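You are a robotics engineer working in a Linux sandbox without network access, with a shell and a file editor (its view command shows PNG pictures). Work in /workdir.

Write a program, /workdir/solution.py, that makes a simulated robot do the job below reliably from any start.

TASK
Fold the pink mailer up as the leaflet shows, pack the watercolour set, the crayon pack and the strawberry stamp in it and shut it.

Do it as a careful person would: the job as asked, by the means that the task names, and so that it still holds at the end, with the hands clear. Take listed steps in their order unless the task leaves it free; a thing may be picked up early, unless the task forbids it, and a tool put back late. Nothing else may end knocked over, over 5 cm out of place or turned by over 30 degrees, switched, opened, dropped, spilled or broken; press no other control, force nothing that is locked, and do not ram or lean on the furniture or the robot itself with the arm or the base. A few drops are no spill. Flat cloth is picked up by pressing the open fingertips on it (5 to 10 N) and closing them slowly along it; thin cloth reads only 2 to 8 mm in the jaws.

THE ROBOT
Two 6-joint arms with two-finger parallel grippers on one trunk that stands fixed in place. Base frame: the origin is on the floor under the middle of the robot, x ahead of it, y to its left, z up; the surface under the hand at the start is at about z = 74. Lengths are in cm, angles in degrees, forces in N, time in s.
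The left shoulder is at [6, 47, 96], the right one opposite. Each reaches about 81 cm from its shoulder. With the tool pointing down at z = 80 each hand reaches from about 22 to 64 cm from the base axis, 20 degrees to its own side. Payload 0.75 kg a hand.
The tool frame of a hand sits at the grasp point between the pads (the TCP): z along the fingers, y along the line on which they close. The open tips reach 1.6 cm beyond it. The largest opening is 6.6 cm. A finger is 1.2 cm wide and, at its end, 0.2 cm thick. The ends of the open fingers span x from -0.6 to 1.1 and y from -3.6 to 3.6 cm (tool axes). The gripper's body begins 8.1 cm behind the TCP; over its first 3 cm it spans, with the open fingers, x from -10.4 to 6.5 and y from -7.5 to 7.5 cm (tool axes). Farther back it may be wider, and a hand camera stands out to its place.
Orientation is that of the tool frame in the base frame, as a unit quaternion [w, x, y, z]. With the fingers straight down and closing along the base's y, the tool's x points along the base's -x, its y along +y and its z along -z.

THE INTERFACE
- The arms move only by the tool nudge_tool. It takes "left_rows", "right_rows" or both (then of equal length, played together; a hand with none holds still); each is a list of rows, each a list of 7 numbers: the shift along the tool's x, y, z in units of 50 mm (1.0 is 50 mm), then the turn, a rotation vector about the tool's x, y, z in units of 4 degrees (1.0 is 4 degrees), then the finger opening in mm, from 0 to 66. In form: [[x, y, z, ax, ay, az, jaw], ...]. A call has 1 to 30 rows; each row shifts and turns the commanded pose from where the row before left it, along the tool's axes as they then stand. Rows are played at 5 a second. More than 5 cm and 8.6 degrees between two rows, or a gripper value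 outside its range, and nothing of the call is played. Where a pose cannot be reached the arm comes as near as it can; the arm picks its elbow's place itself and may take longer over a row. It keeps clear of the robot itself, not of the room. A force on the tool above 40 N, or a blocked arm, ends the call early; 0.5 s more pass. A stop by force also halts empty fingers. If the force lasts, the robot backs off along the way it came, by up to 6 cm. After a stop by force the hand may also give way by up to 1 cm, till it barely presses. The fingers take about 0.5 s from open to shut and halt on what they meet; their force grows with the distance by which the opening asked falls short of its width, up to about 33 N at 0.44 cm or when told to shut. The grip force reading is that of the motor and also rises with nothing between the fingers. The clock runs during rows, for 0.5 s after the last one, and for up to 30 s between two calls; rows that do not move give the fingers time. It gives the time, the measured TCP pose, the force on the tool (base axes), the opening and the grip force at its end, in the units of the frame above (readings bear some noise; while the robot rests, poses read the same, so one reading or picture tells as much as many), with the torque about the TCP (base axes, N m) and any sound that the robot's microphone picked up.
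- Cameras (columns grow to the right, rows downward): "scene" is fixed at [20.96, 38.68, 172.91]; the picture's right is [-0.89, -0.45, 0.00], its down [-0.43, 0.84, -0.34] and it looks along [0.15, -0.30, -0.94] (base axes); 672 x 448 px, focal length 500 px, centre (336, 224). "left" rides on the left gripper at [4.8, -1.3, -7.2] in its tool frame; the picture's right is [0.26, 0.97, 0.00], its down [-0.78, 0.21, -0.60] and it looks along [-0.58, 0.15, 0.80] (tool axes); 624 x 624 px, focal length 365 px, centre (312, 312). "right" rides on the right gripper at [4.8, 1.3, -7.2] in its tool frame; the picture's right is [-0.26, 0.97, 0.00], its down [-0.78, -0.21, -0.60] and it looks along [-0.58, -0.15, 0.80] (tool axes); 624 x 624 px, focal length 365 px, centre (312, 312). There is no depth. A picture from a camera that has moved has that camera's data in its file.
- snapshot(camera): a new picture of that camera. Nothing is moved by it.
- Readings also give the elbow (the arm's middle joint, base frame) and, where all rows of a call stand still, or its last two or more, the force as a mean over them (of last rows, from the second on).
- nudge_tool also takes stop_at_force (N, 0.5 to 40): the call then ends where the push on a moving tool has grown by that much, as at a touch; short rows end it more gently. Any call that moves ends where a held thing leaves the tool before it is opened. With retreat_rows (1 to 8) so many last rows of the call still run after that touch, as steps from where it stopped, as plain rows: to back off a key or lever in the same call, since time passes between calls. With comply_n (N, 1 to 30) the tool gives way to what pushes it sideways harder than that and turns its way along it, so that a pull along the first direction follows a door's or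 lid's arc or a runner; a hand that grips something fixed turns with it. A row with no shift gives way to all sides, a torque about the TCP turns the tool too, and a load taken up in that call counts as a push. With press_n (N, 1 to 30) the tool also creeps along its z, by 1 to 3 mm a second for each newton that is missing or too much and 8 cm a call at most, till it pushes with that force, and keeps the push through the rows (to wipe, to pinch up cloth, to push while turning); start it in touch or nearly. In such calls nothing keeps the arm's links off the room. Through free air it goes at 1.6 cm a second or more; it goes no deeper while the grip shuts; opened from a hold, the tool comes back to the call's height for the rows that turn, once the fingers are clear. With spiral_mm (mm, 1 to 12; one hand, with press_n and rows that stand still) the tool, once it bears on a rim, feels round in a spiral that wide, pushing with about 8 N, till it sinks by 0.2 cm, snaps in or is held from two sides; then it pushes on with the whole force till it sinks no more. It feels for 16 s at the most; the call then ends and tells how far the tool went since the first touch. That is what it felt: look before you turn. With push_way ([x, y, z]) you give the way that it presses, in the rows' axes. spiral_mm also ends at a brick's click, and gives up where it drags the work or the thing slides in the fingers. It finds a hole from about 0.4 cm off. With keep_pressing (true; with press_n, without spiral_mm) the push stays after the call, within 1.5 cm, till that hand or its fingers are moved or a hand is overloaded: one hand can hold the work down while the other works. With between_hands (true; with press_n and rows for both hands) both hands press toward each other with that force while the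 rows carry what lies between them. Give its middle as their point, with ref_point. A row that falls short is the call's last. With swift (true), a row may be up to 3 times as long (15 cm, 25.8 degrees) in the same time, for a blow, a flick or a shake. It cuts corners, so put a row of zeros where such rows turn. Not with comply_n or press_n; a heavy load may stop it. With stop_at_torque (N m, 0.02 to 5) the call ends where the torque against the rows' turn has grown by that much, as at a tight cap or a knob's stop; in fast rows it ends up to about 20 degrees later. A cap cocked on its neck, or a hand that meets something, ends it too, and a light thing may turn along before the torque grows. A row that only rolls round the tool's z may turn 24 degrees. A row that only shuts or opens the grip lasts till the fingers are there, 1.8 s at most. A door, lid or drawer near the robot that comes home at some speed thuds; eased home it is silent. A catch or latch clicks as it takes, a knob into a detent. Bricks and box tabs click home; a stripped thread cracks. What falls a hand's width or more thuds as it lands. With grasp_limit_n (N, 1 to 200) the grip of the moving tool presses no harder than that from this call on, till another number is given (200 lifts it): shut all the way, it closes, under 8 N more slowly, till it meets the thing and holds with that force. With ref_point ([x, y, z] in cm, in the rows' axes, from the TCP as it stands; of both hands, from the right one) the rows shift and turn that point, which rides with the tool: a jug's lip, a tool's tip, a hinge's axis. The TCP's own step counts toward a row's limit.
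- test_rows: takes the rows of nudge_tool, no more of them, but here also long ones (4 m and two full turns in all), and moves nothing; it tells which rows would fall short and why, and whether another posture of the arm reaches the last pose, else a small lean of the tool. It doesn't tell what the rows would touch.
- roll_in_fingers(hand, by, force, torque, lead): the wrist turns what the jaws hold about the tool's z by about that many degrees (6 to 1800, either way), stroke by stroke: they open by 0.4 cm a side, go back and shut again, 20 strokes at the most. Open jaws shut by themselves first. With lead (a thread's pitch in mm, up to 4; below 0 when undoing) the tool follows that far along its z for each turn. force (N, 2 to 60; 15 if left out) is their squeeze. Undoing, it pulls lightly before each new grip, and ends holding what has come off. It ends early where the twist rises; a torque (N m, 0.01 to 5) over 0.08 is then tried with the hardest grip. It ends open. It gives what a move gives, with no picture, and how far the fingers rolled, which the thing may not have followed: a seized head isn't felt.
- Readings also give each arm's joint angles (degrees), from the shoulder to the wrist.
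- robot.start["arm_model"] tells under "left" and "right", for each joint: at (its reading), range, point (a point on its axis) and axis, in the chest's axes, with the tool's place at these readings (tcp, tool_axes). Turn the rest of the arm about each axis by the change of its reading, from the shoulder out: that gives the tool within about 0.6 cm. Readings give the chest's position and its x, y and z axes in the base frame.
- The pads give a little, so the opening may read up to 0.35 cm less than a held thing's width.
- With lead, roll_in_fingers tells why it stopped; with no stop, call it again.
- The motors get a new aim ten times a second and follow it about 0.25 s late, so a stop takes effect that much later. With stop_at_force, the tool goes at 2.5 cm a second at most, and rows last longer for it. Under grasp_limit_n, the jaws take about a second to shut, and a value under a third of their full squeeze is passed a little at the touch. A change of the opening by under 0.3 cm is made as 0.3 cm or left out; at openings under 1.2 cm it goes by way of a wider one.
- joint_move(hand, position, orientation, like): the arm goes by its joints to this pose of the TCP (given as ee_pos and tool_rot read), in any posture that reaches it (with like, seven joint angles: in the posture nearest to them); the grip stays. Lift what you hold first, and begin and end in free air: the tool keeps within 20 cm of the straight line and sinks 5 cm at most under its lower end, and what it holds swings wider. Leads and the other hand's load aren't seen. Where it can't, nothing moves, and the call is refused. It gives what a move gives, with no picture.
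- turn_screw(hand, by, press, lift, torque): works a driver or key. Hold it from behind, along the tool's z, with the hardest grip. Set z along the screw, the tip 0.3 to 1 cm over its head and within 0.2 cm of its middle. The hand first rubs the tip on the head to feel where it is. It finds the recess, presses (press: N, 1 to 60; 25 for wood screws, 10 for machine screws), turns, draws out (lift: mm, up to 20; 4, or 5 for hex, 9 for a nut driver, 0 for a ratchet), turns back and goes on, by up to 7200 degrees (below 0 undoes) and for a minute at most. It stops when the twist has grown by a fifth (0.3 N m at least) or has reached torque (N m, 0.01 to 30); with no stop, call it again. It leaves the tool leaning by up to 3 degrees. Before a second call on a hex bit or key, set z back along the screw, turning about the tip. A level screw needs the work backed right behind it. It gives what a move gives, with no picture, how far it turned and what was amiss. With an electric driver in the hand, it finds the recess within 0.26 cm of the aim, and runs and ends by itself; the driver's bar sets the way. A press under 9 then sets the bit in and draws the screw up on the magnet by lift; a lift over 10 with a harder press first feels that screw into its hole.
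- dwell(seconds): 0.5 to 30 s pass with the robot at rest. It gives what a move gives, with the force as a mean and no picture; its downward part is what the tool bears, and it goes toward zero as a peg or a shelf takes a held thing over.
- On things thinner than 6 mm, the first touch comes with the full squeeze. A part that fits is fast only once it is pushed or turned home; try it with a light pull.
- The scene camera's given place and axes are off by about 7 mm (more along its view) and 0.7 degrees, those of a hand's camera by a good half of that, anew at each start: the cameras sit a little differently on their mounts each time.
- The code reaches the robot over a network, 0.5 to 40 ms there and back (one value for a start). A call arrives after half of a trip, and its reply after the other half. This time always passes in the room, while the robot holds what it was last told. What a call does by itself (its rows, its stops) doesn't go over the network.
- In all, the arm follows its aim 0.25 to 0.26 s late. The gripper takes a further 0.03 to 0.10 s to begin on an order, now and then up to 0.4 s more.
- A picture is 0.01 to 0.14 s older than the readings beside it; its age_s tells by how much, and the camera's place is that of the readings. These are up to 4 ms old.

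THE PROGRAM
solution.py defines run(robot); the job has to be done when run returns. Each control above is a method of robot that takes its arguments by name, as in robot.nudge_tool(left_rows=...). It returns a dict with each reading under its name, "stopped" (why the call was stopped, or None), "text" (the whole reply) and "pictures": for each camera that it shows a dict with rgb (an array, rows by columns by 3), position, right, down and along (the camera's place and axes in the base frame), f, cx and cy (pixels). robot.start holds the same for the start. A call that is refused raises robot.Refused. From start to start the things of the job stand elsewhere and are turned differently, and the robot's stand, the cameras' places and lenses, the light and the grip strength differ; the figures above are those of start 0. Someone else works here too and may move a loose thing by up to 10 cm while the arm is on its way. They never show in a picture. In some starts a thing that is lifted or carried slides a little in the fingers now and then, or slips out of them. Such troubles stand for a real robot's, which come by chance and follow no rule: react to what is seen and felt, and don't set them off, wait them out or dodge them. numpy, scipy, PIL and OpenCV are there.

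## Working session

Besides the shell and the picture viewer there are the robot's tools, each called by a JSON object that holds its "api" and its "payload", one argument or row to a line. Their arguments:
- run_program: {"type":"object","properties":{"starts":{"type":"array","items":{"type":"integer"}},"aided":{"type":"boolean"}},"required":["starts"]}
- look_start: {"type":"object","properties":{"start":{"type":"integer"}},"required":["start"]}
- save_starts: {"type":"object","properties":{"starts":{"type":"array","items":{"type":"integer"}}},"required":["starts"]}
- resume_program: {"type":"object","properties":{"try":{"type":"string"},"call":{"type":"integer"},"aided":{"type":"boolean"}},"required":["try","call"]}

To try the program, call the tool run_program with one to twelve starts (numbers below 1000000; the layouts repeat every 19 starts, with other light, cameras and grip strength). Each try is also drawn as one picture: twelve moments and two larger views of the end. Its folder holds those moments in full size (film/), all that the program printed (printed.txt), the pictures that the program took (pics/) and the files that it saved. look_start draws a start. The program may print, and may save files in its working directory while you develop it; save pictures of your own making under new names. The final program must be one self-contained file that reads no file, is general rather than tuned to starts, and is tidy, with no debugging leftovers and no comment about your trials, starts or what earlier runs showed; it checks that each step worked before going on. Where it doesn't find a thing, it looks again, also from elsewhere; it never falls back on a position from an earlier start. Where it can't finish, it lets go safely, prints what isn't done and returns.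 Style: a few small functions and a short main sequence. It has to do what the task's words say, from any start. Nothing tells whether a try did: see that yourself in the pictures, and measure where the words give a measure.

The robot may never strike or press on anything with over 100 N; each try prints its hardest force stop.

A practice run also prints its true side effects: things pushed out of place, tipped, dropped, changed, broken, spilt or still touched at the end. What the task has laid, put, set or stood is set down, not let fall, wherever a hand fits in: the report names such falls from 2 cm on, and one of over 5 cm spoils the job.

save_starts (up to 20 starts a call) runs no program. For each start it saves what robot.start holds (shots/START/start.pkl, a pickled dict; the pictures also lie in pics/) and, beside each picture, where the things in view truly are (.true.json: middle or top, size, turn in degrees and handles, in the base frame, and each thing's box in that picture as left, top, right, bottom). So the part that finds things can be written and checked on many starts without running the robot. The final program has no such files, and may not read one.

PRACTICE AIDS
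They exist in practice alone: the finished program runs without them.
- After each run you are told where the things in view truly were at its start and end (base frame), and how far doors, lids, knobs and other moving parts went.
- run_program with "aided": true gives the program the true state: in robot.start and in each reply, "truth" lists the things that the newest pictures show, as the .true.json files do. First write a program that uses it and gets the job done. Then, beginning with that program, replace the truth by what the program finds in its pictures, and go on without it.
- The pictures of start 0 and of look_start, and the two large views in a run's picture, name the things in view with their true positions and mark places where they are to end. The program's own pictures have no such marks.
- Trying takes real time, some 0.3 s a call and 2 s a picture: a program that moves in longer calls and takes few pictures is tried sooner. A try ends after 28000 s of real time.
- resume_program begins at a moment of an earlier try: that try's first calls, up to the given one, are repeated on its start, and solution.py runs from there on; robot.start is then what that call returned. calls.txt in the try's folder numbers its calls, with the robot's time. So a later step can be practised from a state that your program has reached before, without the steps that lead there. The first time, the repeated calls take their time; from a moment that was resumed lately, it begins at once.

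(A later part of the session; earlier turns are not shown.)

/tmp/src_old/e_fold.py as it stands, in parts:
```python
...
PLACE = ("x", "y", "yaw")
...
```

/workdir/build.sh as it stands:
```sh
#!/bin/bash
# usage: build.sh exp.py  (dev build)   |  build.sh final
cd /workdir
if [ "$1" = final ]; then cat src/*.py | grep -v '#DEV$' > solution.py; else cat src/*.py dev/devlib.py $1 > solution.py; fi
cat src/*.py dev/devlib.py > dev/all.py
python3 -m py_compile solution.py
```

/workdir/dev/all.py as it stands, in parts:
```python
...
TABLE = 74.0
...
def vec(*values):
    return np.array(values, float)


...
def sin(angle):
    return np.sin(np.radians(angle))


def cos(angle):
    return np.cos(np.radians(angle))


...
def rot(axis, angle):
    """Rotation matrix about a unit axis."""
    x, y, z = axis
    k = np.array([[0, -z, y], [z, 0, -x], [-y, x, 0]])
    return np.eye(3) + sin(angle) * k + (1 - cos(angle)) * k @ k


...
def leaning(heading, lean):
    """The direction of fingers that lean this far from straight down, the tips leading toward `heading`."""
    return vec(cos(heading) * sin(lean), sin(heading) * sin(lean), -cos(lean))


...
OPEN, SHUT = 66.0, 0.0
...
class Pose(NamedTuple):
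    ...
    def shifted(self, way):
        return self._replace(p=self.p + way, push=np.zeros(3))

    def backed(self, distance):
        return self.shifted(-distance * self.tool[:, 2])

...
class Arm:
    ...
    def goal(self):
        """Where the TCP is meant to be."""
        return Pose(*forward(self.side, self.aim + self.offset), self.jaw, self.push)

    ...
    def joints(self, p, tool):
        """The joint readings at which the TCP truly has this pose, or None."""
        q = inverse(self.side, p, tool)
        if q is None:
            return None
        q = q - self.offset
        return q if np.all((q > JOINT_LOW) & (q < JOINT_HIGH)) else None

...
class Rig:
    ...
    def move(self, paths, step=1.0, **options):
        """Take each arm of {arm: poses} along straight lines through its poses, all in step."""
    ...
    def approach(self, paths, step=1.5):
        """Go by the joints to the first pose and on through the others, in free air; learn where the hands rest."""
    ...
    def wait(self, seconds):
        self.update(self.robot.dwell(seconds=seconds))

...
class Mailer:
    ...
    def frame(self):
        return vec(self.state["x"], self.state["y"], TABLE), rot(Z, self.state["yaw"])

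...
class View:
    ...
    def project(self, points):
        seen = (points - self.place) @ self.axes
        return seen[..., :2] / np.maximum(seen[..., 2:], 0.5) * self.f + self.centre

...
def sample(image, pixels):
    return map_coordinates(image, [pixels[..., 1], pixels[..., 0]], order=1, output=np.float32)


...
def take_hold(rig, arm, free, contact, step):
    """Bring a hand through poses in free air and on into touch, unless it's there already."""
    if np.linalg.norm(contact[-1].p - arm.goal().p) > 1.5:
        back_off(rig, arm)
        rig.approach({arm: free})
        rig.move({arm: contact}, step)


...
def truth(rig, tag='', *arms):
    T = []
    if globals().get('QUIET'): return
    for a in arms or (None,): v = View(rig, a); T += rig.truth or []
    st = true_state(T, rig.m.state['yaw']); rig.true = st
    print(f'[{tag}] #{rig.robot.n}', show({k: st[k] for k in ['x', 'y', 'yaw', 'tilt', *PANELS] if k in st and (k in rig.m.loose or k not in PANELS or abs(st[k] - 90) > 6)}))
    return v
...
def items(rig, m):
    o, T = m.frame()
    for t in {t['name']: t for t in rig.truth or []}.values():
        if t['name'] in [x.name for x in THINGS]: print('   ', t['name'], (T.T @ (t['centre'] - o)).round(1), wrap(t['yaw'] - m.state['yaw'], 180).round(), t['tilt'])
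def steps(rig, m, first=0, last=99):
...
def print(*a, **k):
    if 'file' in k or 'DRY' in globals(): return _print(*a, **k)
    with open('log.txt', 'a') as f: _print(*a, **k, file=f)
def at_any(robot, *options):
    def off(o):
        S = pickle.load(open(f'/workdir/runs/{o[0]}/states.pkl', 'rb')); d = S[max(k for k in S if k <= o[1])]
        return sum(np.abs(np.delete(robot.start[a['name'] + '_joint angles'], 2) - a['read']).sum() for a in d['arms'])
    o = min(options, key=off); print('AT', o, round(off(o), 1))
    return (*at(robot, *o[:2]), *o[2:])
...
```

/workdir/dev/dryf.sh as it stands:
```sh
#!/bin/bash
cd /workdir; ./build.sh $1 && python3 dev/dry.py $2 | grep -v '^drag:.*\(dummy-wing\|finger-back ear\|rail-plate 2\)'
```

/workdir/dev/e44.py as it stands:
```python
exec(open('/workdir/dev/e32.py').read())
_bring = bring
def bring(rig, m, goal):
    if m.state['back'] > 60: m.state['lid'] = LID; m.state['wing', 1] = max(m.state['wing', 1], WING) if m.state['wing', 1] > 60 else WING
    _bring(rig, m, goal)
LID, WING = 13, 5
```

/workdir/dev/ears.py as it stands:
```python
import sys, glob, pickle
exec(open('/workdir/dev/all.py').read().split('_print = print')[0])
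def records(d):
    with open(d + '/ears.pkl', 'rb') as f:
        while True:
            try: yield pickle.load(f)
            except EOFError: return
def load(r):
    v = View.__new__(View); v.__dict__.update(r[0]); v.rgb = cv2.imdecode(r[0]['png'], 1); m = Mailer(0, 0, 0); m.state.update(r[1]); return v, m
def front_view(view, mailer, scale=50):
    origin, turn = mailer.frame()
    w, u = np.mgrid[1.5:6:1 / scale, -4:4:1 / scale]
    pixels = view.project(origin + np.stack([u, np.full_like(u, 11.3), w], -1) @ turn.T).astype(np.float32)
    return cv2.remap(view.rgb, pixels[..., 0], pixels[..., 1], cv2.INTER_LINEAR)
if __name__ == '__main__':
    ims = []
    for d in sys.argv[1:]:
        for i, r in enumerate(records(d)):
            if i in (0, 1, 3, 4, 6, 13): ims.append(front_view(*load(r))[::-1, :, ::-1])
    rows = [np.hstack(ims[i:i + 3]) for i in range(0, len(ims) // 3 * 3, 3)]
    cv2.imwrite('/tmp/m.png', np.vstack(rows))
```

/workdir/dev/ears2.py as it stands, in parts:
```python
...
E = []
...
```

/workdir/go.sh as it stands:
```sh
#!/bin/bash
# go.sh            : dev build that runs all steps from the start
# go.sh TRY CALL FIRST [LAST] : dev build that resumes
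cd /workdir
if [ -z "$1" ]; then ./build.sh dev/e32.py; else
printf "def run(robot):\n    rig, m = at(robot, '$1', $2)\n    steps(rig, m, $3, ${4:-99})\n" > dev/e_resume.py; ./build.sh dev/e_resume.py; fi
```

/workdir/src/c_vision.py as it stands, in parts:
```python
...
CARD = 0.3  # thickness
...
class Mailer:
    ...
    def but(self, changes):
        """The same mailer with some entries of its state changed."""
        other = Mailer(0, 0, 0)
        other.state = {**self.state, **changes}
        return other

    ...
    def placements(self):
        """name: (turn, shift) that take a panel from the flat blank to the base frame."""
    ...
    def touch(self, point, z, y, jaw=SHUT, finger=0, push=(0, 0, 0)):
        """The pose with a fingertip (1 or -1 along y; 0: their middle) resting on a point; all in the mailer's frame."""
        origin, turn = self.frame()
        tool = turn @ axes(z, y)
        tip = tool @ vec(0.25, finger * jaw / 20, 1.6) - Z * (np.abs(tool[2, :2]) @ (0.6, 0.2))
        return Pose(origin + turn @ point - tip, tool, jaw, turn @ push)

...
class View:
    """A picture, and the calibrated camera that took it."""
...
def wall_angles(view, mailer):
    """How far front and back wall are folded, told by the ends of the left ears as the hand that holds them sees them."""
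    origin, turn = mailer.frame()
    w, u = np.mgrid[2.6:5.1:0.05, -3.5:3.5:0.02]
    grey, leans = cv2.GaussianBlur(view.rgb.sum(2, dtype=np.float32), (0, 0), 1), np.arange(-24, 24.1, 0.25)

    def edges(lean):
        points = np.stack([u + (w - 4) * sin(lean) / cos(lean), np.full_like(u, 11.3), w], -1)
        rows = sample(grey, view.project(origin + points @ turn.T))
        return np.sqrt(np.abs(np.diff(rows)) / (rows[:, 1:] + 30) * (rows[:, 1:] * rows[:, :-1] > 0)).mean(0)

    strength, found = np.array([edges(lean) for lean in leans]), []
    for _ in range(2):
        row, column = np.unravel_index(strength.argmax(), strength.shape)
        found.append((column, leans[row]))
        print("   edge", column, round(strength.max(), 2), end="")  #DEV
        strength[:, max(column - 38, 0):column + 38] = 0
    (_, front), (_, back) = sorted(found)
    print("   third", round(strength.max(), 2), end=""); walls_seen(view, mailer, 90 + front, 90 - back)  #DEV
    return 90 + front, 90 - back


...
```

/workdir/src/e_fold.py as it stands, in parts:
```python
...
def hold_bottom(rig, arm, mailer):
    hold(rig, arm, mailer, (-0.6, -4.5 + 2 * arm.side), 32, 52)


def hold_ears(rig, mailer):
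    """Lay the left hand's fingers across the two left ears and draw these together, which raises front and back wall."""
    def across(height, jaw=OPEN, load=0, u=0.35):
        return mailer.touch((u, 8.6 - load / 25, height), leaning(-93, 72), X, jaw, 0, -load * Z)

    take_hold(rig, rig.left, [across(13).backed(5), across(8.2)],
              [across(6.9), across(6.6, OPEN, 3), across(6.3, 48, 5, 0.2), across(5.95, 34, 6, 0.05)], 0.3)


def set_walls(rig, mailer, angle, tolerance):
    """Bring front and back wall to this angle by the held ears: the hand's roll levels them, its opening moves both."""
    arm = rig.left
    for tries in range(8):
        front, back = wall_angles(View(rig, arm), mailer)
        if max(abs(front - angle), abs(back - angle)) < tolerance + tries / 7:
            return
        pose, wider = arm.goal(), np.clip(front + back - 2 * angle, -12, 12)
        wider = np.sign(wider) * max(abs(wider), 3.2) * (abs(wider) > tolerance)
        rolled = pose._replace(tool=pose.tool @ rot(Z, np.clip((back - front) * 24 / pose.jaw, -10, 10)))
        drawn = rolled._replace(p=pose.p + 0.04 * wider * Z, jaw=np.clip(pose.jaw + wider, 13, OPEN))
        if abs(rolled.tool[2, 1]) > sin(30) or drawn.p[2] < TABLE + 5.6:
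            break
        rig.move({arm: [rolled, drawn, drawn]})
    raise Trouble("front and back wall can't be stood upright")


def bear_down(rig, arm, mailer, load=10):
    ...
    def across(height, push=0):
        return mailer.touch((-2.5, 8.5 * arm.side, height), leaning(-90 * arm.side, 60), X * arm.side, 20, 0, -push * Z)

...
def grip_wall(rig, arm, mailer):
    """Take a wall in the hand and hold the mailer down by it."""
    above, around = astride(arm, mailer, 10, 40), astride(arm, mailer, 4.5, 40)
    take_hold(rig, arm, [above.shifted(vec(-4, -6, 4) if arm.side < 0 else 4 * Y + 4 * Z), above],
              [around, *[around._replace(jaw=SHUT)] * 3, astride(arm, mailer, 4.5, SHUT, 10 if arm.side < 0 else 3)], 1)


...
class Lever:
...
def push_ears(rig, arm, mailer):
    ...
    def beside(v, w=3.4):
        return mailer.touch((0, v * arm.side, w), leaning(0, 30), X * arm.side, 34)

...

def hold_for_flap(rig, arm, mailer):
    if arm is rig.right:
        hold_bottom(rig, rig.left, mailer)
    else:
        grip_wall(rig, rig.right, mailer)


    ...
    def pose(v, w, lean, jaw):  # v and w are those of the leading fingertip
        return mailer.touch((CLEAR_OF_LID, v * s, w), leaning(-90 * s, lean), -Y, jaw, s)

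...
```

View /tmp/e.png

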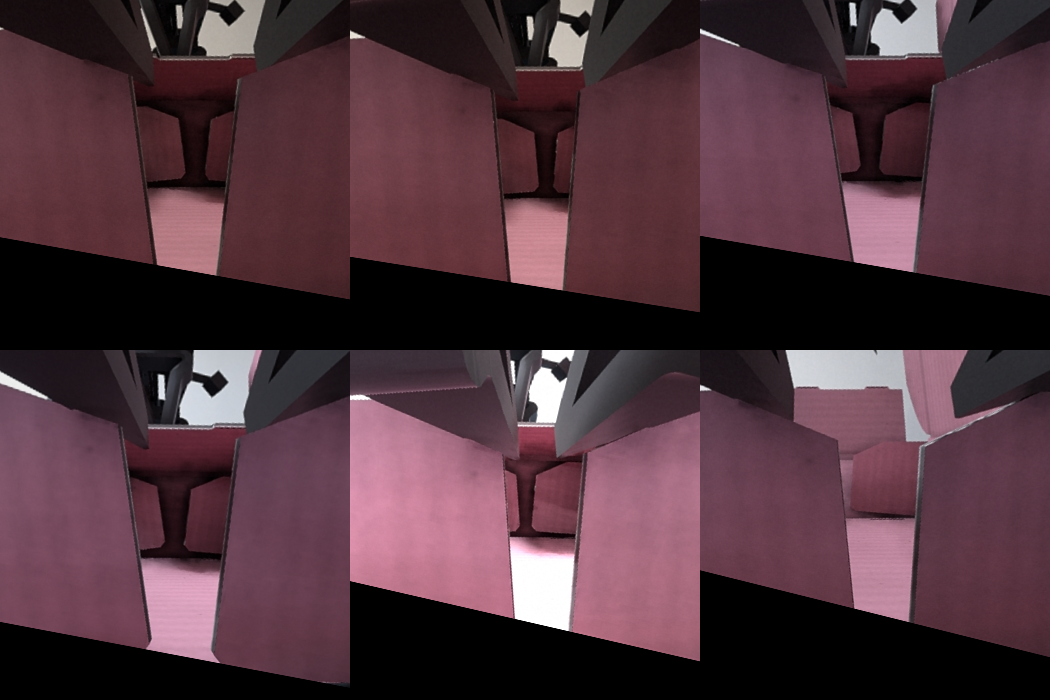

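```bash
cd /workdir; cat > /tmp/t.py <<'E'
exec(open('/workdir/dev/ears.py').read().split("if __name__")[0])
import os
def strengths(view, mailer, lo, hi):
    origin, turn = mailer.frame()
    w, u = np.mgrid[lo:hi:0.05, -3.5:3.5:0.02]
    grey, leans = cv2.GaussianBlur(view.rgb.sum(2, dtype=np.float32), (0, 0), 1), np.arange(-24, 24.1, 0.25)
    out = []
    for lean in leans:
        points = np.stack([u + (w - 4) * sin(lean) / cos(lean), np.full_like(u, 11.3), w], -1)
        rows = sample(grey, view.project(origin + points @ turn.T))
        out.append(np.sqrt(np.abs(np.diff(rows)) / (rows[:, 1:] + 30) * (rows[:, 1:] * rows[:, :-1] > 0)))
    return np.array(out), leans
def pick(E, leans):
    found = []
    for _ in range(2):
        row, column = np.unravel_index(E.argmax(), E.shape); found.append((column, leans[row], E.max())); E[:, max(column - 38, 0):column + 38] = 0
    (c0, f, s0), (c1, b, s1) = sorted(found); return 90 + f, 90 - b, min(s0, s1) / E.max(), (c1 - c0) * 0.02
V = {'old': lambda S: S[:, 12:62].mean(1), 'long': lambda S: S[:, 4:66].mean(1), 'halves': lambda S: np.sqrt(S[:, 8:26].mean(1) * S[:, 26:62].mean(1)),
     'low': lambda S: S[:, 4:50].mean(1), 'sqrt': lambda S: np.sqrt(S[:, 6:62]).mean(1) ** 2, 'halves2': lambda S: np.sqrt(S[:, 4:24].mean(1) * S[:, 24:64].mean(1))}
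def one(a):
    d, i = a; r = list(records(d))[i]; st = r[2]
    if 'front' not in st or 'back' not in st: return None
    S, leans = strengths(*load(r), 2.0, 5.4)
    return {k: np.array(pick(f(S), leans)) - (st['front'], st['back'], 0, 0) for k, f in V.items()}
from multiprocessing import Pool
jobs = [(d, i) for d in sorted(glob.glob('/workdir/runs/1*_start*')) if os.path.exists(d + '/ears.pkl') for i in range(len(list(records(d))))]
with Pool(4) as p: R = [r for r in p.map(one, jobs) if r]
for k in V:
    e = np.array([r[k] for r in R]); print(k, len(e), 'mean', e[:, :2].mean(0).round(2), 'sd', e[:, :2].std(0).round(2), 'max', np.sort(np.abs(e[:, :2]), 0)[-3:].T.round(1).tolist(), 'ratio', np.sort(e[:, 2])[:4].round(2))
E
time python3 /tmp/t.py; nproc
```

```text
old 155 mean [ 0.13 -0.44] sd [0.6  1.06] max [[1.5, 1.6, 3.1], [2.3, 2.5, 8.9]] ratio [1.2  1.32 1.4  1.46]
long 155 mean [ 0.13 -0.42] sd [0.55 0.73] max [[1.3, 1.3, 2.6], [2.0, 2.1, 2.2]] ratio [1.48 1.49 1.7  1.7 ]
halves 155 mean [-0.04 -0.48] sd [1.33 0.82] max [[6.1, 8.3, 10.4], [2.2, 2.2, 3.7]] ratio [1.23 1.42 1.84 2.22]
low 155 mean [ 0.11 -0.45] sd [0.64 0.67] max [[1.8, 1.8, 2.0], [2.0, 2.1, 2.2]] ratio [1.59 1.77 2.23 2.31]
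sqrt 155 mean [ 0.12 -0.48] sd [0.57 0.72] max [[1.3, 1.6, 2.8], [2.1, 2.2, 2.2]] ratio [1.64 1.94 1.95 2.  ]
halves2 155 mean [-0.01 -0.41] sd [1.27 0.8 ] max [[6.1, 7.1, 10.4], [2.1, 2.2, 3.4]] ratio [1.28 1.65 1.99 2.09]
2
real	0m34.499s
user	1m6.855s
sys	0m0.778s
```

```bash
cd /workdir; python3 - <<'E'
p='src/c_vision.py'; s=open(p).read()
s=s.replace("w, u = np.mgrid[2.6:5.1:0.05, -3.5:3.5:0.02]","w, u = np.mgrid[2.2:4.9:0.05, -3.5:3.5:0.02]")
s=s.replace("return np.sqrt(np.abs(np.diff(rows)) / (rows[:, 1:] + 30) * (rows[:, 1:] * rows[:, :-1] > 0)).mean(0)","return np.mean((np.abs(np.diff(rows)) / (rows[:, 1:] + 30) * (rows[:, 1:] * rows[:, :-1] > 0)) ** 0.25, axis=0)")
s=s.replace('''        print("   edge", column, round(strength.max(), 2), end="")  #DEV\n''','')
s=s.replace('''    print("   third", round(strength.max(), 2), end=""); walls_seen''','''    walls_seen''')
open(p,'w').write(s)
E
cat > dev/e45.py <<'E'
def run(robot):
    rig, m = at_any(robot, ('109_start63', 213), ('109_start60', 213), ('109_start72', 213))[:2]
    arm = rig.left
    def across(height, jaw=OPEN, load=0, u=0.35):
        return m.touch((u, 8.6 - load / 25, height), leaning(-93, 72), X, jaw, 0, -load * Z)
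    def see(): wall_angles(View(rig, arm), m); print('        F', arm.force.round(), end='')
    take_hold(rig, arm, [across(13).backed(5), across(8.2)], [across(6.9)], 0.3); see()
    for k in range(2):
        for a in ((6.3, OPEN, 6, 0.35), (6.05, 54, 7, 0.2), (5.85, 44, 8, 0.05), (5.55, 34, 8, 0.05), (5.2, 24, 8, 0.05))[:5 - k]:
            rig.move({arm: [across(*a)] * 2}, 0.3); see()
        rig.move({arm: [across(7.5, 24), across(7.5)]}, 0.5); see()
    truth(rig, 'end', None)
E
./build.sh dev/e45.py
```

```text
(no output)
```

{"api": "resume_program", "payload": {
  "try": "109_start63",
  "call": 213,
  "aided": true
}}

```text
start 63: the program ran to its end; ended at 643 s after 28 calls; force stops 0; side effects: none; picture: runs/110_start63/film.png
truly, at the start (base frame, cm): pink mailer middle [26.9, 7.5, 74.1], turned -105.0 degrees; watercolour set middle [37.8, -31.4, 75.7], turned -177.0 degrees; pink mailer inside top [27.3, 7.4, 74.3], turned -105.0 degrees; crayon pack middle [37.0, -22.7, 75.7], turned -172.0 degrees; strawberry stamp middle [38.7, -40.2, 75.8], turned -170.0 degrees; prize board middle [37.8, -31.4, 74.4], turned -175.0 degrees; pink mailer back wall middle [36.6, 5.0, 74.1], turned to -0.0 degrees (shut 90.0, open 0.0); pink mailer lid middle [46.2, 2.4, 74.1], turned to 0.0 degrees (shut 90.0, open 0.0); pink mailer right back ear middle [33.0, -8.0, 74.1], turned to 0.0 degrees (shut 90.0, open 0.0); pink mailer right lid wing middle [43.1, -9.4, 74.1], turned to 0.0 degrees (shut 90.0, open 0.0); pink mailer right outer wall middle [23.2, -6.2, 74.1], turned to 0.0 degrees (shut 90.0, open 0.0); pink mailer left back ear middle [39.9, 18.0, 74.1], turned to 0.0 degrees (shut 90.0, open 0.0); pink mailer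 left lid wing middle [49.4, 14.3, 74.1], turned to 0.0 degrees (shut 90.0, open 0.0); pink mailer right wall top middle [22.3, -9.8, 74.1], turned to 0.0 degrees (shut 90.0, open 0.0); pink mailer left outer wall middle [30.5, 21.3, 74.1], turned to 0.0 degrees (shut 90.0, open 0.0); pink mailer front wall middle [17.2, 10.1, 74.1], turned to 0.0 degrees (shut 90.0, open 0.0)
truly, at the end (base frame, cm): pink mailer middle [35.4, 12.0, 74.1], turned -95.0 degrees; watercolour set middle [37.8, -31.4, 75.7], turned -177.0 degrees; pink mailer inside top [35.8, 12.0, 74.3], turned -95.0 degrees; crayon pack middle [37.0, -22.7, 75.7], turned -172.0 degrees; strawberry stamp middle [38.7, -40.2, 75.8], turned -170.0 degrees; pink mailer left front ear middle [32.5, 23.1, 77.5], turned to 83.4 degrees (shut 90.0, open 0.0); pink mailer left back ear middle [40.6, 22.6, 78.0], turned to 80.7 degrees (shut 90.0, open 0.0); pink mailer left outer wall middle [36.5, 26.2, 74.2], turned to 0.1 degrees (shut 90.0, open 0.0); pink mailer left lid wing middle [44.4, 23.5, 87.4], turned to -1.7 degrees (shut 90.0, open 0.0); pink mailer left wall top middle [36.8, 29.9, 74.2], turned to 0.5 degrees (shut 90.0, open 0.0); pink mailer front wall middle [28.7, 12.5, 77.5], turned to 88.8 degrees (shut 90.0, open 0.0); pink mailer back wall middle [42.7, 11.4, 77.5], turned to 78.4 degrees (shut 90.0, open 0.0); pink mailer lid middle [43.4, 11.3, 87.3], turned to 11.6 degrees (shut 90.0, open 0.0); pink mailer left inner wall middle [37.1, 33.6, 74.2], turned to -0.1 degrees (shut 90.0, open 0.0); pink mailer tuck flap middle [43.4, 11.3, 96.8], turned to 0.1 degrees (shut 90.0, open 0.0); pink mailer right front ear middle [30.8, 1.5, 77.5], turned to 83.7 degrees (shut 90.0, open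 0.0)
truly, parts that move: pink mailer back wall turns from 90 (shut) to 0 (open) degrees: -0 at the start, -0.1 to 91.9 on the way, 78.4 at the end; pink mailer lid turns from 90 (shut) to 0 (open) degrees: 0 at the start, 0 to 28.8 on the way, 11.6 at the end; pink mailer right back ear turns from 90 (shut) to 0 (open) degrees: 0 at the start, -1.4 to 140.8 on the way, 83.6 at the end; pink mailer right lid wing turns from 90 (shut) to 0 (open) degrees: 0 at the start, 0 to 0.3 on the way, 0.2 at the end; pink mailer right outer wall turns from 90 (shut) to 0 (open) degrees: 0 at the start, -2.1 to 77.3 on the way, 38.7 at the end; pink mailer left back ear turns from 90 (shut) to 0 (open) degrees: 0 at the start, -1.6 to 140.2 on the way, 80.7 at the end; pink mailer left lid wing turns from 90 (shut) to 0 (open) degrees: 0 at the start, -27.5 to 90.2 on the way, -1.7 at the end; pink mailer right wall top turns from 90 (shut) to 0 (open) degrees: 0 at the start, -0.9 to 14.3 on the way, 1.4 at the end
```

```bash
cd /workdir; cat $(ls -d runs/* | tail -1)/log.txt
```

```text
AT ('109_start63', 213) 0.3
resumed from state 213 at call 213
  walls 73.2/68.2 true 74.0/68.9 jaw 66 w 6.6 roll -1 dz -0.1
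        F [-7.  2.  6.]  walls 77.0/66.0 true 77.3/66.3 jaw 66 w 6.53 roll -1 dz 0.4
        F [-6.  6. 22.]  walls 78.2/70.8 true 78.3/72.0 jaw 54 w 5.32 roll -1 dz 0.5
        F [ 2.  4. 22.]  walls 79.8/76.5 true 79.4/77.7 jaw 44 w 4.25 roll -1 dz 0.5
        F [ 4.  3. 27.]  walls 83.2/81.8 true 82.4/82.9 jaw 34 w 3.24 roll -1 dz 0.5
        F [-2.  6. 28.]  walls 88.0/88.0 true 87.0/88.5 jaw 24 w 2.12 roll -1 dz 0.5
        F [-12.   4.  32.]  walls 85.0/77.2 true 85.3/78.2 jaw 66 w 6.57 roll -1 dz -0.3
        F [ 4. -1. -9.]  walls 88.2/74.8 true 87.6/75.9 jaw 66 w 6.51 roll -1 dz 0.2
        F [-11.   4.  23.]  walls 89.0/80.5 true 89.1/81.9 jaw 54 w 5.29 roll -1 dz 0.3
        F [ 1.  3. 21.]  walls 92.0/86.8 true 91.4/87.6 jaw 44 w 4.25 roll -1 dz 0.2
        F [ 4.  2. 23.]  walls 78.0/91.8 true 92.0/91.9 jaw 34 w 3.43 roll -1 dz 0.4
        F [-8.  5. 32.]  walls 88.8/78.5 true 88.8/78.4 jaw 66 w 6.58 roll -1 dz -0.2
        F [ 4. -2. -8.][end] #241 x=35.4 y=12.0 yaw=-5 front=89 back=78 lid=12 Lfe=83 Lbe=81 Rfe=84
```

```bash
cd /workdir; python3 - <<'E'
p='src/c_vision.py'; s=open(p).read()
s=s.replace("max(column - 38, 0):column + 38","max(column - 29, 0):column + 29"); open(p,'w').write(s)
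p='src/e_fold.py'; s=open(p).read()
old=s[s.index('    take_hold(rig, rig.left, [across(13).backed(5)'):s.index('\n\ndef set_walls')]
new='''    arm, draw = rig.left, [across(6.9), across(6.35, OPEN, 5), across(6.1, 54, 6, 0.2)]
    take_hold(rig, arm, [across(13).backed(5), across(8.2)], draw, 0.3)
    set_walls(rig, mailer, 86, 2.5)  # the creases keep part of this, and the next draw takes less force
    rig.move({arm: [arm.goal().shifted(2.2 * Z), across(7.6), *draw]}, 0.3)
'''
s=s.replace(old,new)
s=s.replace('''        drawn = rolled._replace(p=pose.p + 0.04''','''        rolled = pose if arm.joints(rolled.p, rolled.tool @ rot(Z, 1)) is None else rolled
        drawn = rolled._replace(p=pose.p + 0.035''')
s=s.replace('''        hold_ears(rig, mailer)
        set_walls(rig, mailer, 82.5, 2.5)
''','''        hold_ears(rig, mailer)
''')
s=s.replace('''def hold_for_flap(rig, arm, mailer):
    if arm is rig.right:
        hold_bottom(rig, rig.left, mailer)
    else:
        grip_wall(rig, rig.right, mailer)
''','''def bend_lid_back(rig, arm, mailer):
    """Push the open lid backward, so that it doesn't lean into the hands' way."""
    def push(angle, off=0):
        turn, shift = mailer.but({**dict.fromkeys(PLACE, 0), "lid": angle}).placements()["lid"]
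        return mailer.touch(shift + turn @ vec(22, 4, CARD + off) - TABLE * Z, leaning(-30, 62), -Y, 12)

    near = push(mailer.state["lid"], 2.5)
    rig.approach({arm: [near.backed(4).shifted(10 * Y), near]})
    rig.move({arm: [push(-20)]}, 0.6)
    rig.wait(2)
    rig.move({arm: [near, near.backed(4).shifted(10 * Y)]})
    mailer.state["lid"] = 0
    truth(rig, "bent", None)  #DEV


def hold_for_flap(rig, arm, mailer):
    if arm is rig.right:
        return hold_bottom(rig, rig.left, mailer)
    grip_wall(rig, rig.right, mailer)
    if mailer.state["lid"] > 5:
        bend_lid_back(rig, arm, mailer)
''')
s=s.replace('''        return mailer.touch((-2.5, 8.5 * arm.side, height), leaning(-90 * arm.side, 60), X * arm.side, 20, 0, -push * Z)''','''        return mailer.touch((-2.2, 8.5 * arm.side, height), leaning(-80 * arm.side, 60), X * arm.side, 20, 0, -push * Z)''')
open(p,'w').write(s)
E
sed -i "s/if m.state\['back'\] > 60:/if m.state['back'] > 60 and m.state['lid'] > 0:/" dev/e44.py
dev/dryf.sh dev/e44.py | grep -E 'dry|Err|Trouble|^(9|10|11|12|13|14|15|16|17|18) ' | grep -E 'dry|Err|Trouble|lid|wing|tuck|push_ears|bear' | cut -c1-200; ./go.sh; python3 dev/fuzz.py 30
```

```text
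    raise Trouble(f"the {self.name} hand can't reach {np.round(p, 1)}")
sol.Trouble: the left hand can't reach [37.1  9.3 82.4]
9 hold_ears:792/back_off:682 l rail-front 1.0; rail-lid 0.6; rail-tuck 0.5; rail-wing L 0.6
9 roll_side:1119/hold_ears:792 SWEEP l finger-wing L 2.1; tip-wing L 2.2
9 roll_side:1119/hold_ears:792 l rail-wing L 1.1
9 hold_ears:793/set_walls:811 l rail-wing L 1.1; finger-back ear L 0.5
9 roll_side:1119/hold_ears:794 l finger-back ear L 0.5; rail-wing L 0.9
9 roll_over:1105/set_walls:811 l rail-wing L 1.1; finger-back ear L 0.5
9 bear_down:820/back_off:682 r cam-wing R 1.2
10 carry:840/back_off:682 l rail-wing L 1.1
10 carry:841/grip_wall:832 r cam-lid 0.0; cam-tuck 0.1; cam-wing R 0.0
10 carry:842 r cam-lid 0.2; cam-wing R 0.2
10 carry:844 r cam-lid 0.2; cam-wing R 0.2
10 hold_for_flap:1035/bend_lid_back:1022 SWEEP l tip-wing L 1.2
10 hold_for_flap:1035/bend_lid_back:1023 l cam-tuck 0.0; finger-lid 0.0; finger-tuck 0.0; rail-tuck 0.2; rail-wing L 0.2; cam-lid 1.1; finger-wing L 0.5
10 hold_for_flap:1035/bend_lid_back:1025 l rail-tuck 0.9; rail-wing L 0.7; cam-lid 1.1; cam-tuck 0.0; finger-lid 0.0; finger-tuck 0.1
10 kink_flap:1042/pry:908 SWEEP l tip-wing L 1.6
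11 lift_flap:1055/push_ears:1012 l dummy-other hand 1.9; finger-front ear L 0.0
FAIL 12 attempt:696/roll_side:1132/bear_down:820 5 [("left hand can't reach [36.8  9.9 83. ]", [41.8, 1.2, 16.0]), ("left hand can't reach [36.8  9.5 81.6]", [42.0, 0.9, 16.9])]
FAIL 9 attempt:696/roll_side:1132/bear_down:820 18 [("right hand can't reach [31.3  2.6 82.4]", [35.1, 11.8, -8.6]), ("right hand can't reach [30.   2.8 82.4]", [33.7, 12.2, -7.3])]
tight ('9 roll_side:1132/bear_down:820', 'right', 6) 0.1
tight ('9 roll_side:1133/back_off:682', 'right', 6) 0.1
tight ('12 roll_side:1127/roll_over:1098', 'left', 6) 0.5
tight ('12 roll_side:1127/roll_over:1099', 'left', 6) 1.8
tight ('12 roll_side:1132/bear_down:820', 'left', 6) 1.4
tight ('12 roll_side:1133/back_off:682', 'left', 6) 1.4
```

```bash
cd /workdir; sed -i 's/mailer.touch((-2.2, 8.5 \* arm.side, height), leaning(-80 \* arm.side, 60)/mailer.touch((-3, 8.5 * arm.side, height), leaning(-90 * arm.side, 60)/; s/near.backed(4).shifted(10 \* Y)/near.backed(8).shifted(9 * Y)/' src/e_fold.py
dev/dryf.sh dev/e44.py | grep -E 'dry|Err|Trouble|^(9|10|11|12|13|14|15|16|17|18) ' | grep -E 'dry|Err|Trouble|lid|wing|tuck|push_ears|bear' | grep -v '^9' | cut -c1-200; ./build.sh dev/e44.py; python3 dev/fuzz.py 40
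```

```text
dry ok; least margin (8, '2 slide:865', 'left', 6, array([  13.,   27.,  141.,   91.,   41., -163.]))
10 carry:840/back_off:682 l rail-wing L 1.1
10 carry:841/grip_wall:832 r cam-lid 0.0; cam-tuck 0.1; cam-wing R 0.0
10 carry:842 r cam-lid 0.2; cam-wing R 0.2
10 carry:844 r cam-lid 0.2; cam-wing R 0.2
10 hold_for_flap:1035/bend_lid_back:1023 l cam-tuck 0.0; finger-lid 0.0; finger-tuck 0.0; rail-tuck 0.2; rail-wing L 0.2; cam-lid 1.1; finger-wing L 0.5
10 hold_for_flap:1035/bend_lid_back:1025 l rail-tuck 0.9; rail-wing L 0.7; cam-lid 1.1; cam-tuck 0.0; finger-lid 0.0; finger-tuck 0.1
11 lift_flap:1055/push_ears:1012 l dummy-other hand 1.9; finger-front ear L 0.0
13 pack:1334/carry:844 r rail-lid 0.0; rail-wing R 0.0; cam-lid 0.0; cam-wing R 0.0; wrist-lid 0.7; wrist-wing R 0.4; finger-wing R 0.0; wrist-tuck 1.1
13 pack:1339/put:1312 r cam-lid 1.2
13 pack:1339/put:1315 r cam-lid 1.2
14 pack:1339/put:1312 r dummy-plate 1.9; cam-lid 1.2
14 pack:1339/put:1315 r cam-lid 1.2; dummy-plate 2.6
16 fold_wing:1378 l cam-wing L 0.0; rail-wing L 0.0; dummy-wing L 0.3; finger-lid 0.4; finger-wing L 0.5
16 fold_wing:1380 l rail-wing L 0.3; cam-wing L 0.0; dummy-wing L 0.3; finger-lid 0.4; finger-wing L 0.5
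17 crease_tuck:1360 r rail-wing R 1.2
17 crease_tuck:1362 r rail-wing R 1.2
18 fold_wing:1378 r cam-wing R 0.0; rail-wing R 0.1; dummy-wing R 0.2; finger-lid 0.4; finger-wing R 0.4
18 fold_wing:1380 r rail-wing R 0.1; cam-wing R 0.2; dummy-wing R 0.2; finger-lid 0.4; finger-wing R 0.4
tight ('12 roll_side:1127/roll_over:1098', 'left', 6) 0.9
tight ('12 roll_side:1127/roll_over:1099', 'left', 6) 2.3
tight ('15 pack:1339/put:1312', 'right', 2) 1.9
```

```bash
cd /workdir; cat > dev/e46.py <<'E'
def run(robot):
    rig, m = at_any(robot, ('109_start63', 213), ('109_start60', 213), ('109_start72', 213))[:2]
    steps(rig, m, 9, 13)
E
./build.sh dev/e46.py
```

```text
(no output)
```

{"api": "resume_program", "payload": {
  "try": "109_start63",
  "call": 213,
  "aided": true
}}

```text
start 63: the program ran to its end; ended at 863 s after 98 calls; force stops 0; side effects: none; picture: runs/111_start63/film.png
truly, at the start (base frame, cm): pink mailer middle [26.9, 7.5, 74.1], turned -105.0 degrees; watercolour set middle [37.8, -31.4, 75.7], turned -177.0 degrees; pink mailer inside top [27.3, 7.4, 74.3], turned -105.0 degrees; crayon pack middle [37.0, -22.7, 75.7], turned -172.0 degrees; strawberry stamp middle [38.7, -40.2, 75.8], turned -170.0 degrees; prize board middle [37.8, -31.4, 74.4], turned -175.0 degrees; pink mailer back wall middle [36.6, 5.0, 74.1], turned to -0.0 degrees (shut 90.0, open 0.0); pink mailer lid middle [46.2, 2.4, 74.1], turned to 0.0 degrees (shut 90.0, open 0.0); pink mailer right back ear middle [33.0, -8.0, 74.1], turned to 0.0 degrees (shut 90.0, open 0.0); pink mailer right lid wing middle [43.1, -9.4, 74.1], turned to 0.0 degrees (shut 90.0, open 0.0); pink mailer right outer wall middle [23.2, -6.2, 74.1], turned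 to 0.0 degrees (shut 90.0, open 0.0); pink mailer left back ear middle [39.9, 18.0, 74.1], turned to 0.0 degrees (shut 90.0, open 0.0); pink mailer left lid wing middle [49.4, 14.3, 74.1], turned to 0.0 degrees (shut 90.0, open 0.0); pink mailer right wall top middle [22.3, -9.8, 74.1], turned to 0.0 degrees (shut 90.0, open 0.0); pink mailer left outer wall middle [30.5, 21.3, 74.1], turned to 0.0 degrees (shut 90.0, open 0.0); pink mailer front wall middle [17.2, 10.1, 74.1], turned to 0.0 degrees (shut 90.0, open 0.0)
truly, at the end (base frame, cm): pink mailer middle [42.3, 0.5, 74.2], turned -75.0 degrees; watercolour set middle [37.8, -31.4, 75.7], turned -177.0 degrees; pink mailer inside top [42.7, 0.6, 74.3], turned -75.0 degrees; crayon pack middle [37.0, -22.7, 75.7], turned -172.0 degrees; strawberry stamp middle [38.7, -40.2, 75.8], turned -170.0 degrees; prize board middle [37.8, -31.4, 74.4], turned -175.0 degrees; pink mailer left lid wing middle [45.9, 14.2, 87.5], turned to -1.7 degrees (shut 90.0, open 0.0); pink mailer right lid wing middle [52.3, -9.4, 87.6], turned to 0.1 degrees (shut 90.0, open 0.0); pink mailer left wall top middle [39.5, 10.6, 80.9], turned to 94.9 degrees (shut 90.0, open 0.0); pink mailer right wall top middle [45.1, -9.6, 80.9], turned to 93.0 degrees (shut 90.0, open 0.0); pink mailer left back ear middle [43.1, 11.6, 77.5], turned to 89.6 degrees (shut 90.0, open 0.0); pink mailer right front ear middle [41.6, -10.6, 77.4], turned to 89.6 degrees (shut 90.0, open 0.0); pink mailer left outer wall middle [39.4, 11.0, 77.6], turned to 89.6 degrees (shut 90.0, open 0.0); pink mailer left inner wall middle [39.6, 10.3, 77.5], turned to 84.5 degrees (shut 90.0, open 0.0); pink mailer right outer wall middle [45.2, -10.0, 77.6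], turned to 89.6 degrees (shut 90.0, open 0.0); pink mailer right inner wall middle [45.0, -9.3, 77.6], turned to 86.3 degrees (shut 90.0, open 0.0)
truly, parts that move: pink mailer back wall turns from 90 (shut) to 0 (open) degrees: -0 at the start, -0 to 90 on the way, 89.2 at the end; pink mailer lid turns from 90 (shut) to 0 (open) degrees: 0 at the start, -15.1 to 11.7 on the way, -1.5 at the end; pink mailer right back ear turns from 90 (shut) to 0 (open) degrees: 0 at the start, 0 to 94.5 on the way, 89.6 at the end; pink mailer right lid wing turns from 90 (shut) to 0 (open) degrees: 0 at the start, 0 to 0.2 on the way, 0.1 at the end; pink mailer right outer wall turns from 90 (shut) to 0 (open) degrees: 0 at the start, 0 to 90.8 on the way, 89.6 at the end; pink mailer left back ear turns from 90 (shut) to 0 (open) degrees: 0 at the start, 0 to 90.1 on the way, 89.6 at the end; pink mailer left lid wing turns from 90 (shut) to 0 (open) degrees: 0 at the start, -1.7 to 0 on the way, -1.7 at the end; pink mailer right wall top turns from 90 (shut) to 0 (open) degrees: 0 at the start, 0 to 98.9 on the way, 93 at the end
```

```bash
cd /workdir; cut -c1-140 $(ls -d runs/* | tail -1)/log.txt
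```

```text
AT ('109_start63', 213) 0.3
resumed from state 213 at call 213
== 9 roll_side from call 213
  walls 78.0/71.0 true 77.9/72.4 jaw 54 w 5.26 roll -1 dz 0.4
  walls 78.0/79.2 true 77.6/80.5 jaw 42 w 3.98 roll -4 dz 0.6
  walls 81.8/85.5 true 81.1/85.8 jaw 30 w 2.76 roll -3 dz 0.7
  walls 85.5/85.5 true 85.1/86.1 jaw 25 w 2.31 roll -0 dz 0.7
  walls 83.5/84.0 true 84.8/83.1 jaw 54 w 5.28 roll -1 dz 0.2
  walls 86.8/86.8 true 86.0/86.0 jaw 46 w 4.45 roll -1 dz 0.3
[low] #234 x=35.2 y=12.0 yaw=-4 front=86 back=86 lid=12 Lfe=87 Lbe=83 Rfe=90 Rbe=90 Ro=90 Rt=98 Ri=53
  () r miss [0.2 0.1 0.1] 0deg F [3. 1. 4.] w 3.87
  walls 88.0/85.0 true 86.3/86.0 jaw 46 w 4.45 roll -1 dz 0.3
  walls 88.5/87.8 true 86.8/88.3 jaw 42 w 4.03 roll -2 dz 0.3
[squeezed] #239 x=35.3 y=12.3 yaw=-5 front=87 back=89 lid=12 Lfe=92 Lbe=88 Rfe=90 Rbe=90 Ro=90 Rt=70 Ri=110
  () r miss [ 0.1  0.2 -0.1] 0deg F [12. 22. -7.] w 0.82
  SOUND 240 heard: click, click
[seated] #241 x=35.2 y=12.1 yaw=-5 front=87 back=89 lid=12 Lfe=91 Lbe=86 Rfe=90 Rbe=90 Ro=90 Rt=84 Ri=96
  () r miss [-0.1  0.  -0.5] 0deg F [-2. -0. 22.] w 0.92
[look] #251 t=689 x=35.1 y=11.9 yaw=-5 lid=13 Lfe=91 Lbe=87 e=0.94
== 10 kink_flap from call 251
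[look] #260 t=713 x=41.6 y=0.8 yaw=16 lid=14 Lfe=91(!83) Lbe=87(!81) e=0.98
[bent] #266 x=41.8 y=0.9 yaw=16 Lfe=83 Lbe=81
[look] #276 t=762 x=42.1 y=0.6 yaw=16 Lfe=91(!83) Lbe=87(!80) Lw=-6 Li=20 e=0.91
== 11 lift_flap from call 276
[ears] #280 x=42.3 y=0.3 yaw=16 Lfe=91 Lbe=81 Li=17
[look] #289 t=803 x=42.4 y=0.3 yaw=16 Lfe=91 Lbe=87 Lo=37 Li=19 e=0.89
== 12 roll_side from call 289
[low] #295 x=42.3 y=0.4 yaw=16 Lfe=90 Lbe=90 Lo=90 Lt=99 Li=54
  () l miss [ 0.1 -0.1  0.2] 0deg F [-9. 12.  4.] w 3.71
[squeezed] #297 x=42.4 y=0.3 yaw=16 Lfe=90 Lbe=90 Lo=90 Lt=70 Li=110
  () l miss [ 0.2 -0.1  0.2] 0deg F [ 10. -11.  -4.] w 0.83
  SOUND 298 heard: click, click
[seated] #299 x=42.2 y=0.5 yaw=16 Lfe=90 Lbe=90 Lo=90 Lt=84 Li=96
  () l miss [-0.   0.2 -0.5] 0deg F [-3.  4. 22.] w 0.92
[look] #309 t=853 x=42.2 y=0.5 yaw=15 e=0.93
END
```

```bash
cd /workdir; sed -i 's/return mailer.touch((0, v \* arm.side, w), leaning(0, 30), X \* arm.side, 34)/return mailer.touch((0.4, v * arm.side, w), leaning(0, 24), X * arm.side, 34)/' src/e_fold.py; dev/dryf.sh dev/e44.py | grep -E 'dry|push_ears'; ./go.sh; python3 dev/fuzz.py 10
```

```text
dry ok; least margin (8, '2 slide:865', 'left', 6, array([  13.,   27.,  141.,   91.,   41., -163.]))
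11 lift_flap:1055/push_ears:1012 l finger-front ear L 0.0; dummy-other hand 1.8
```

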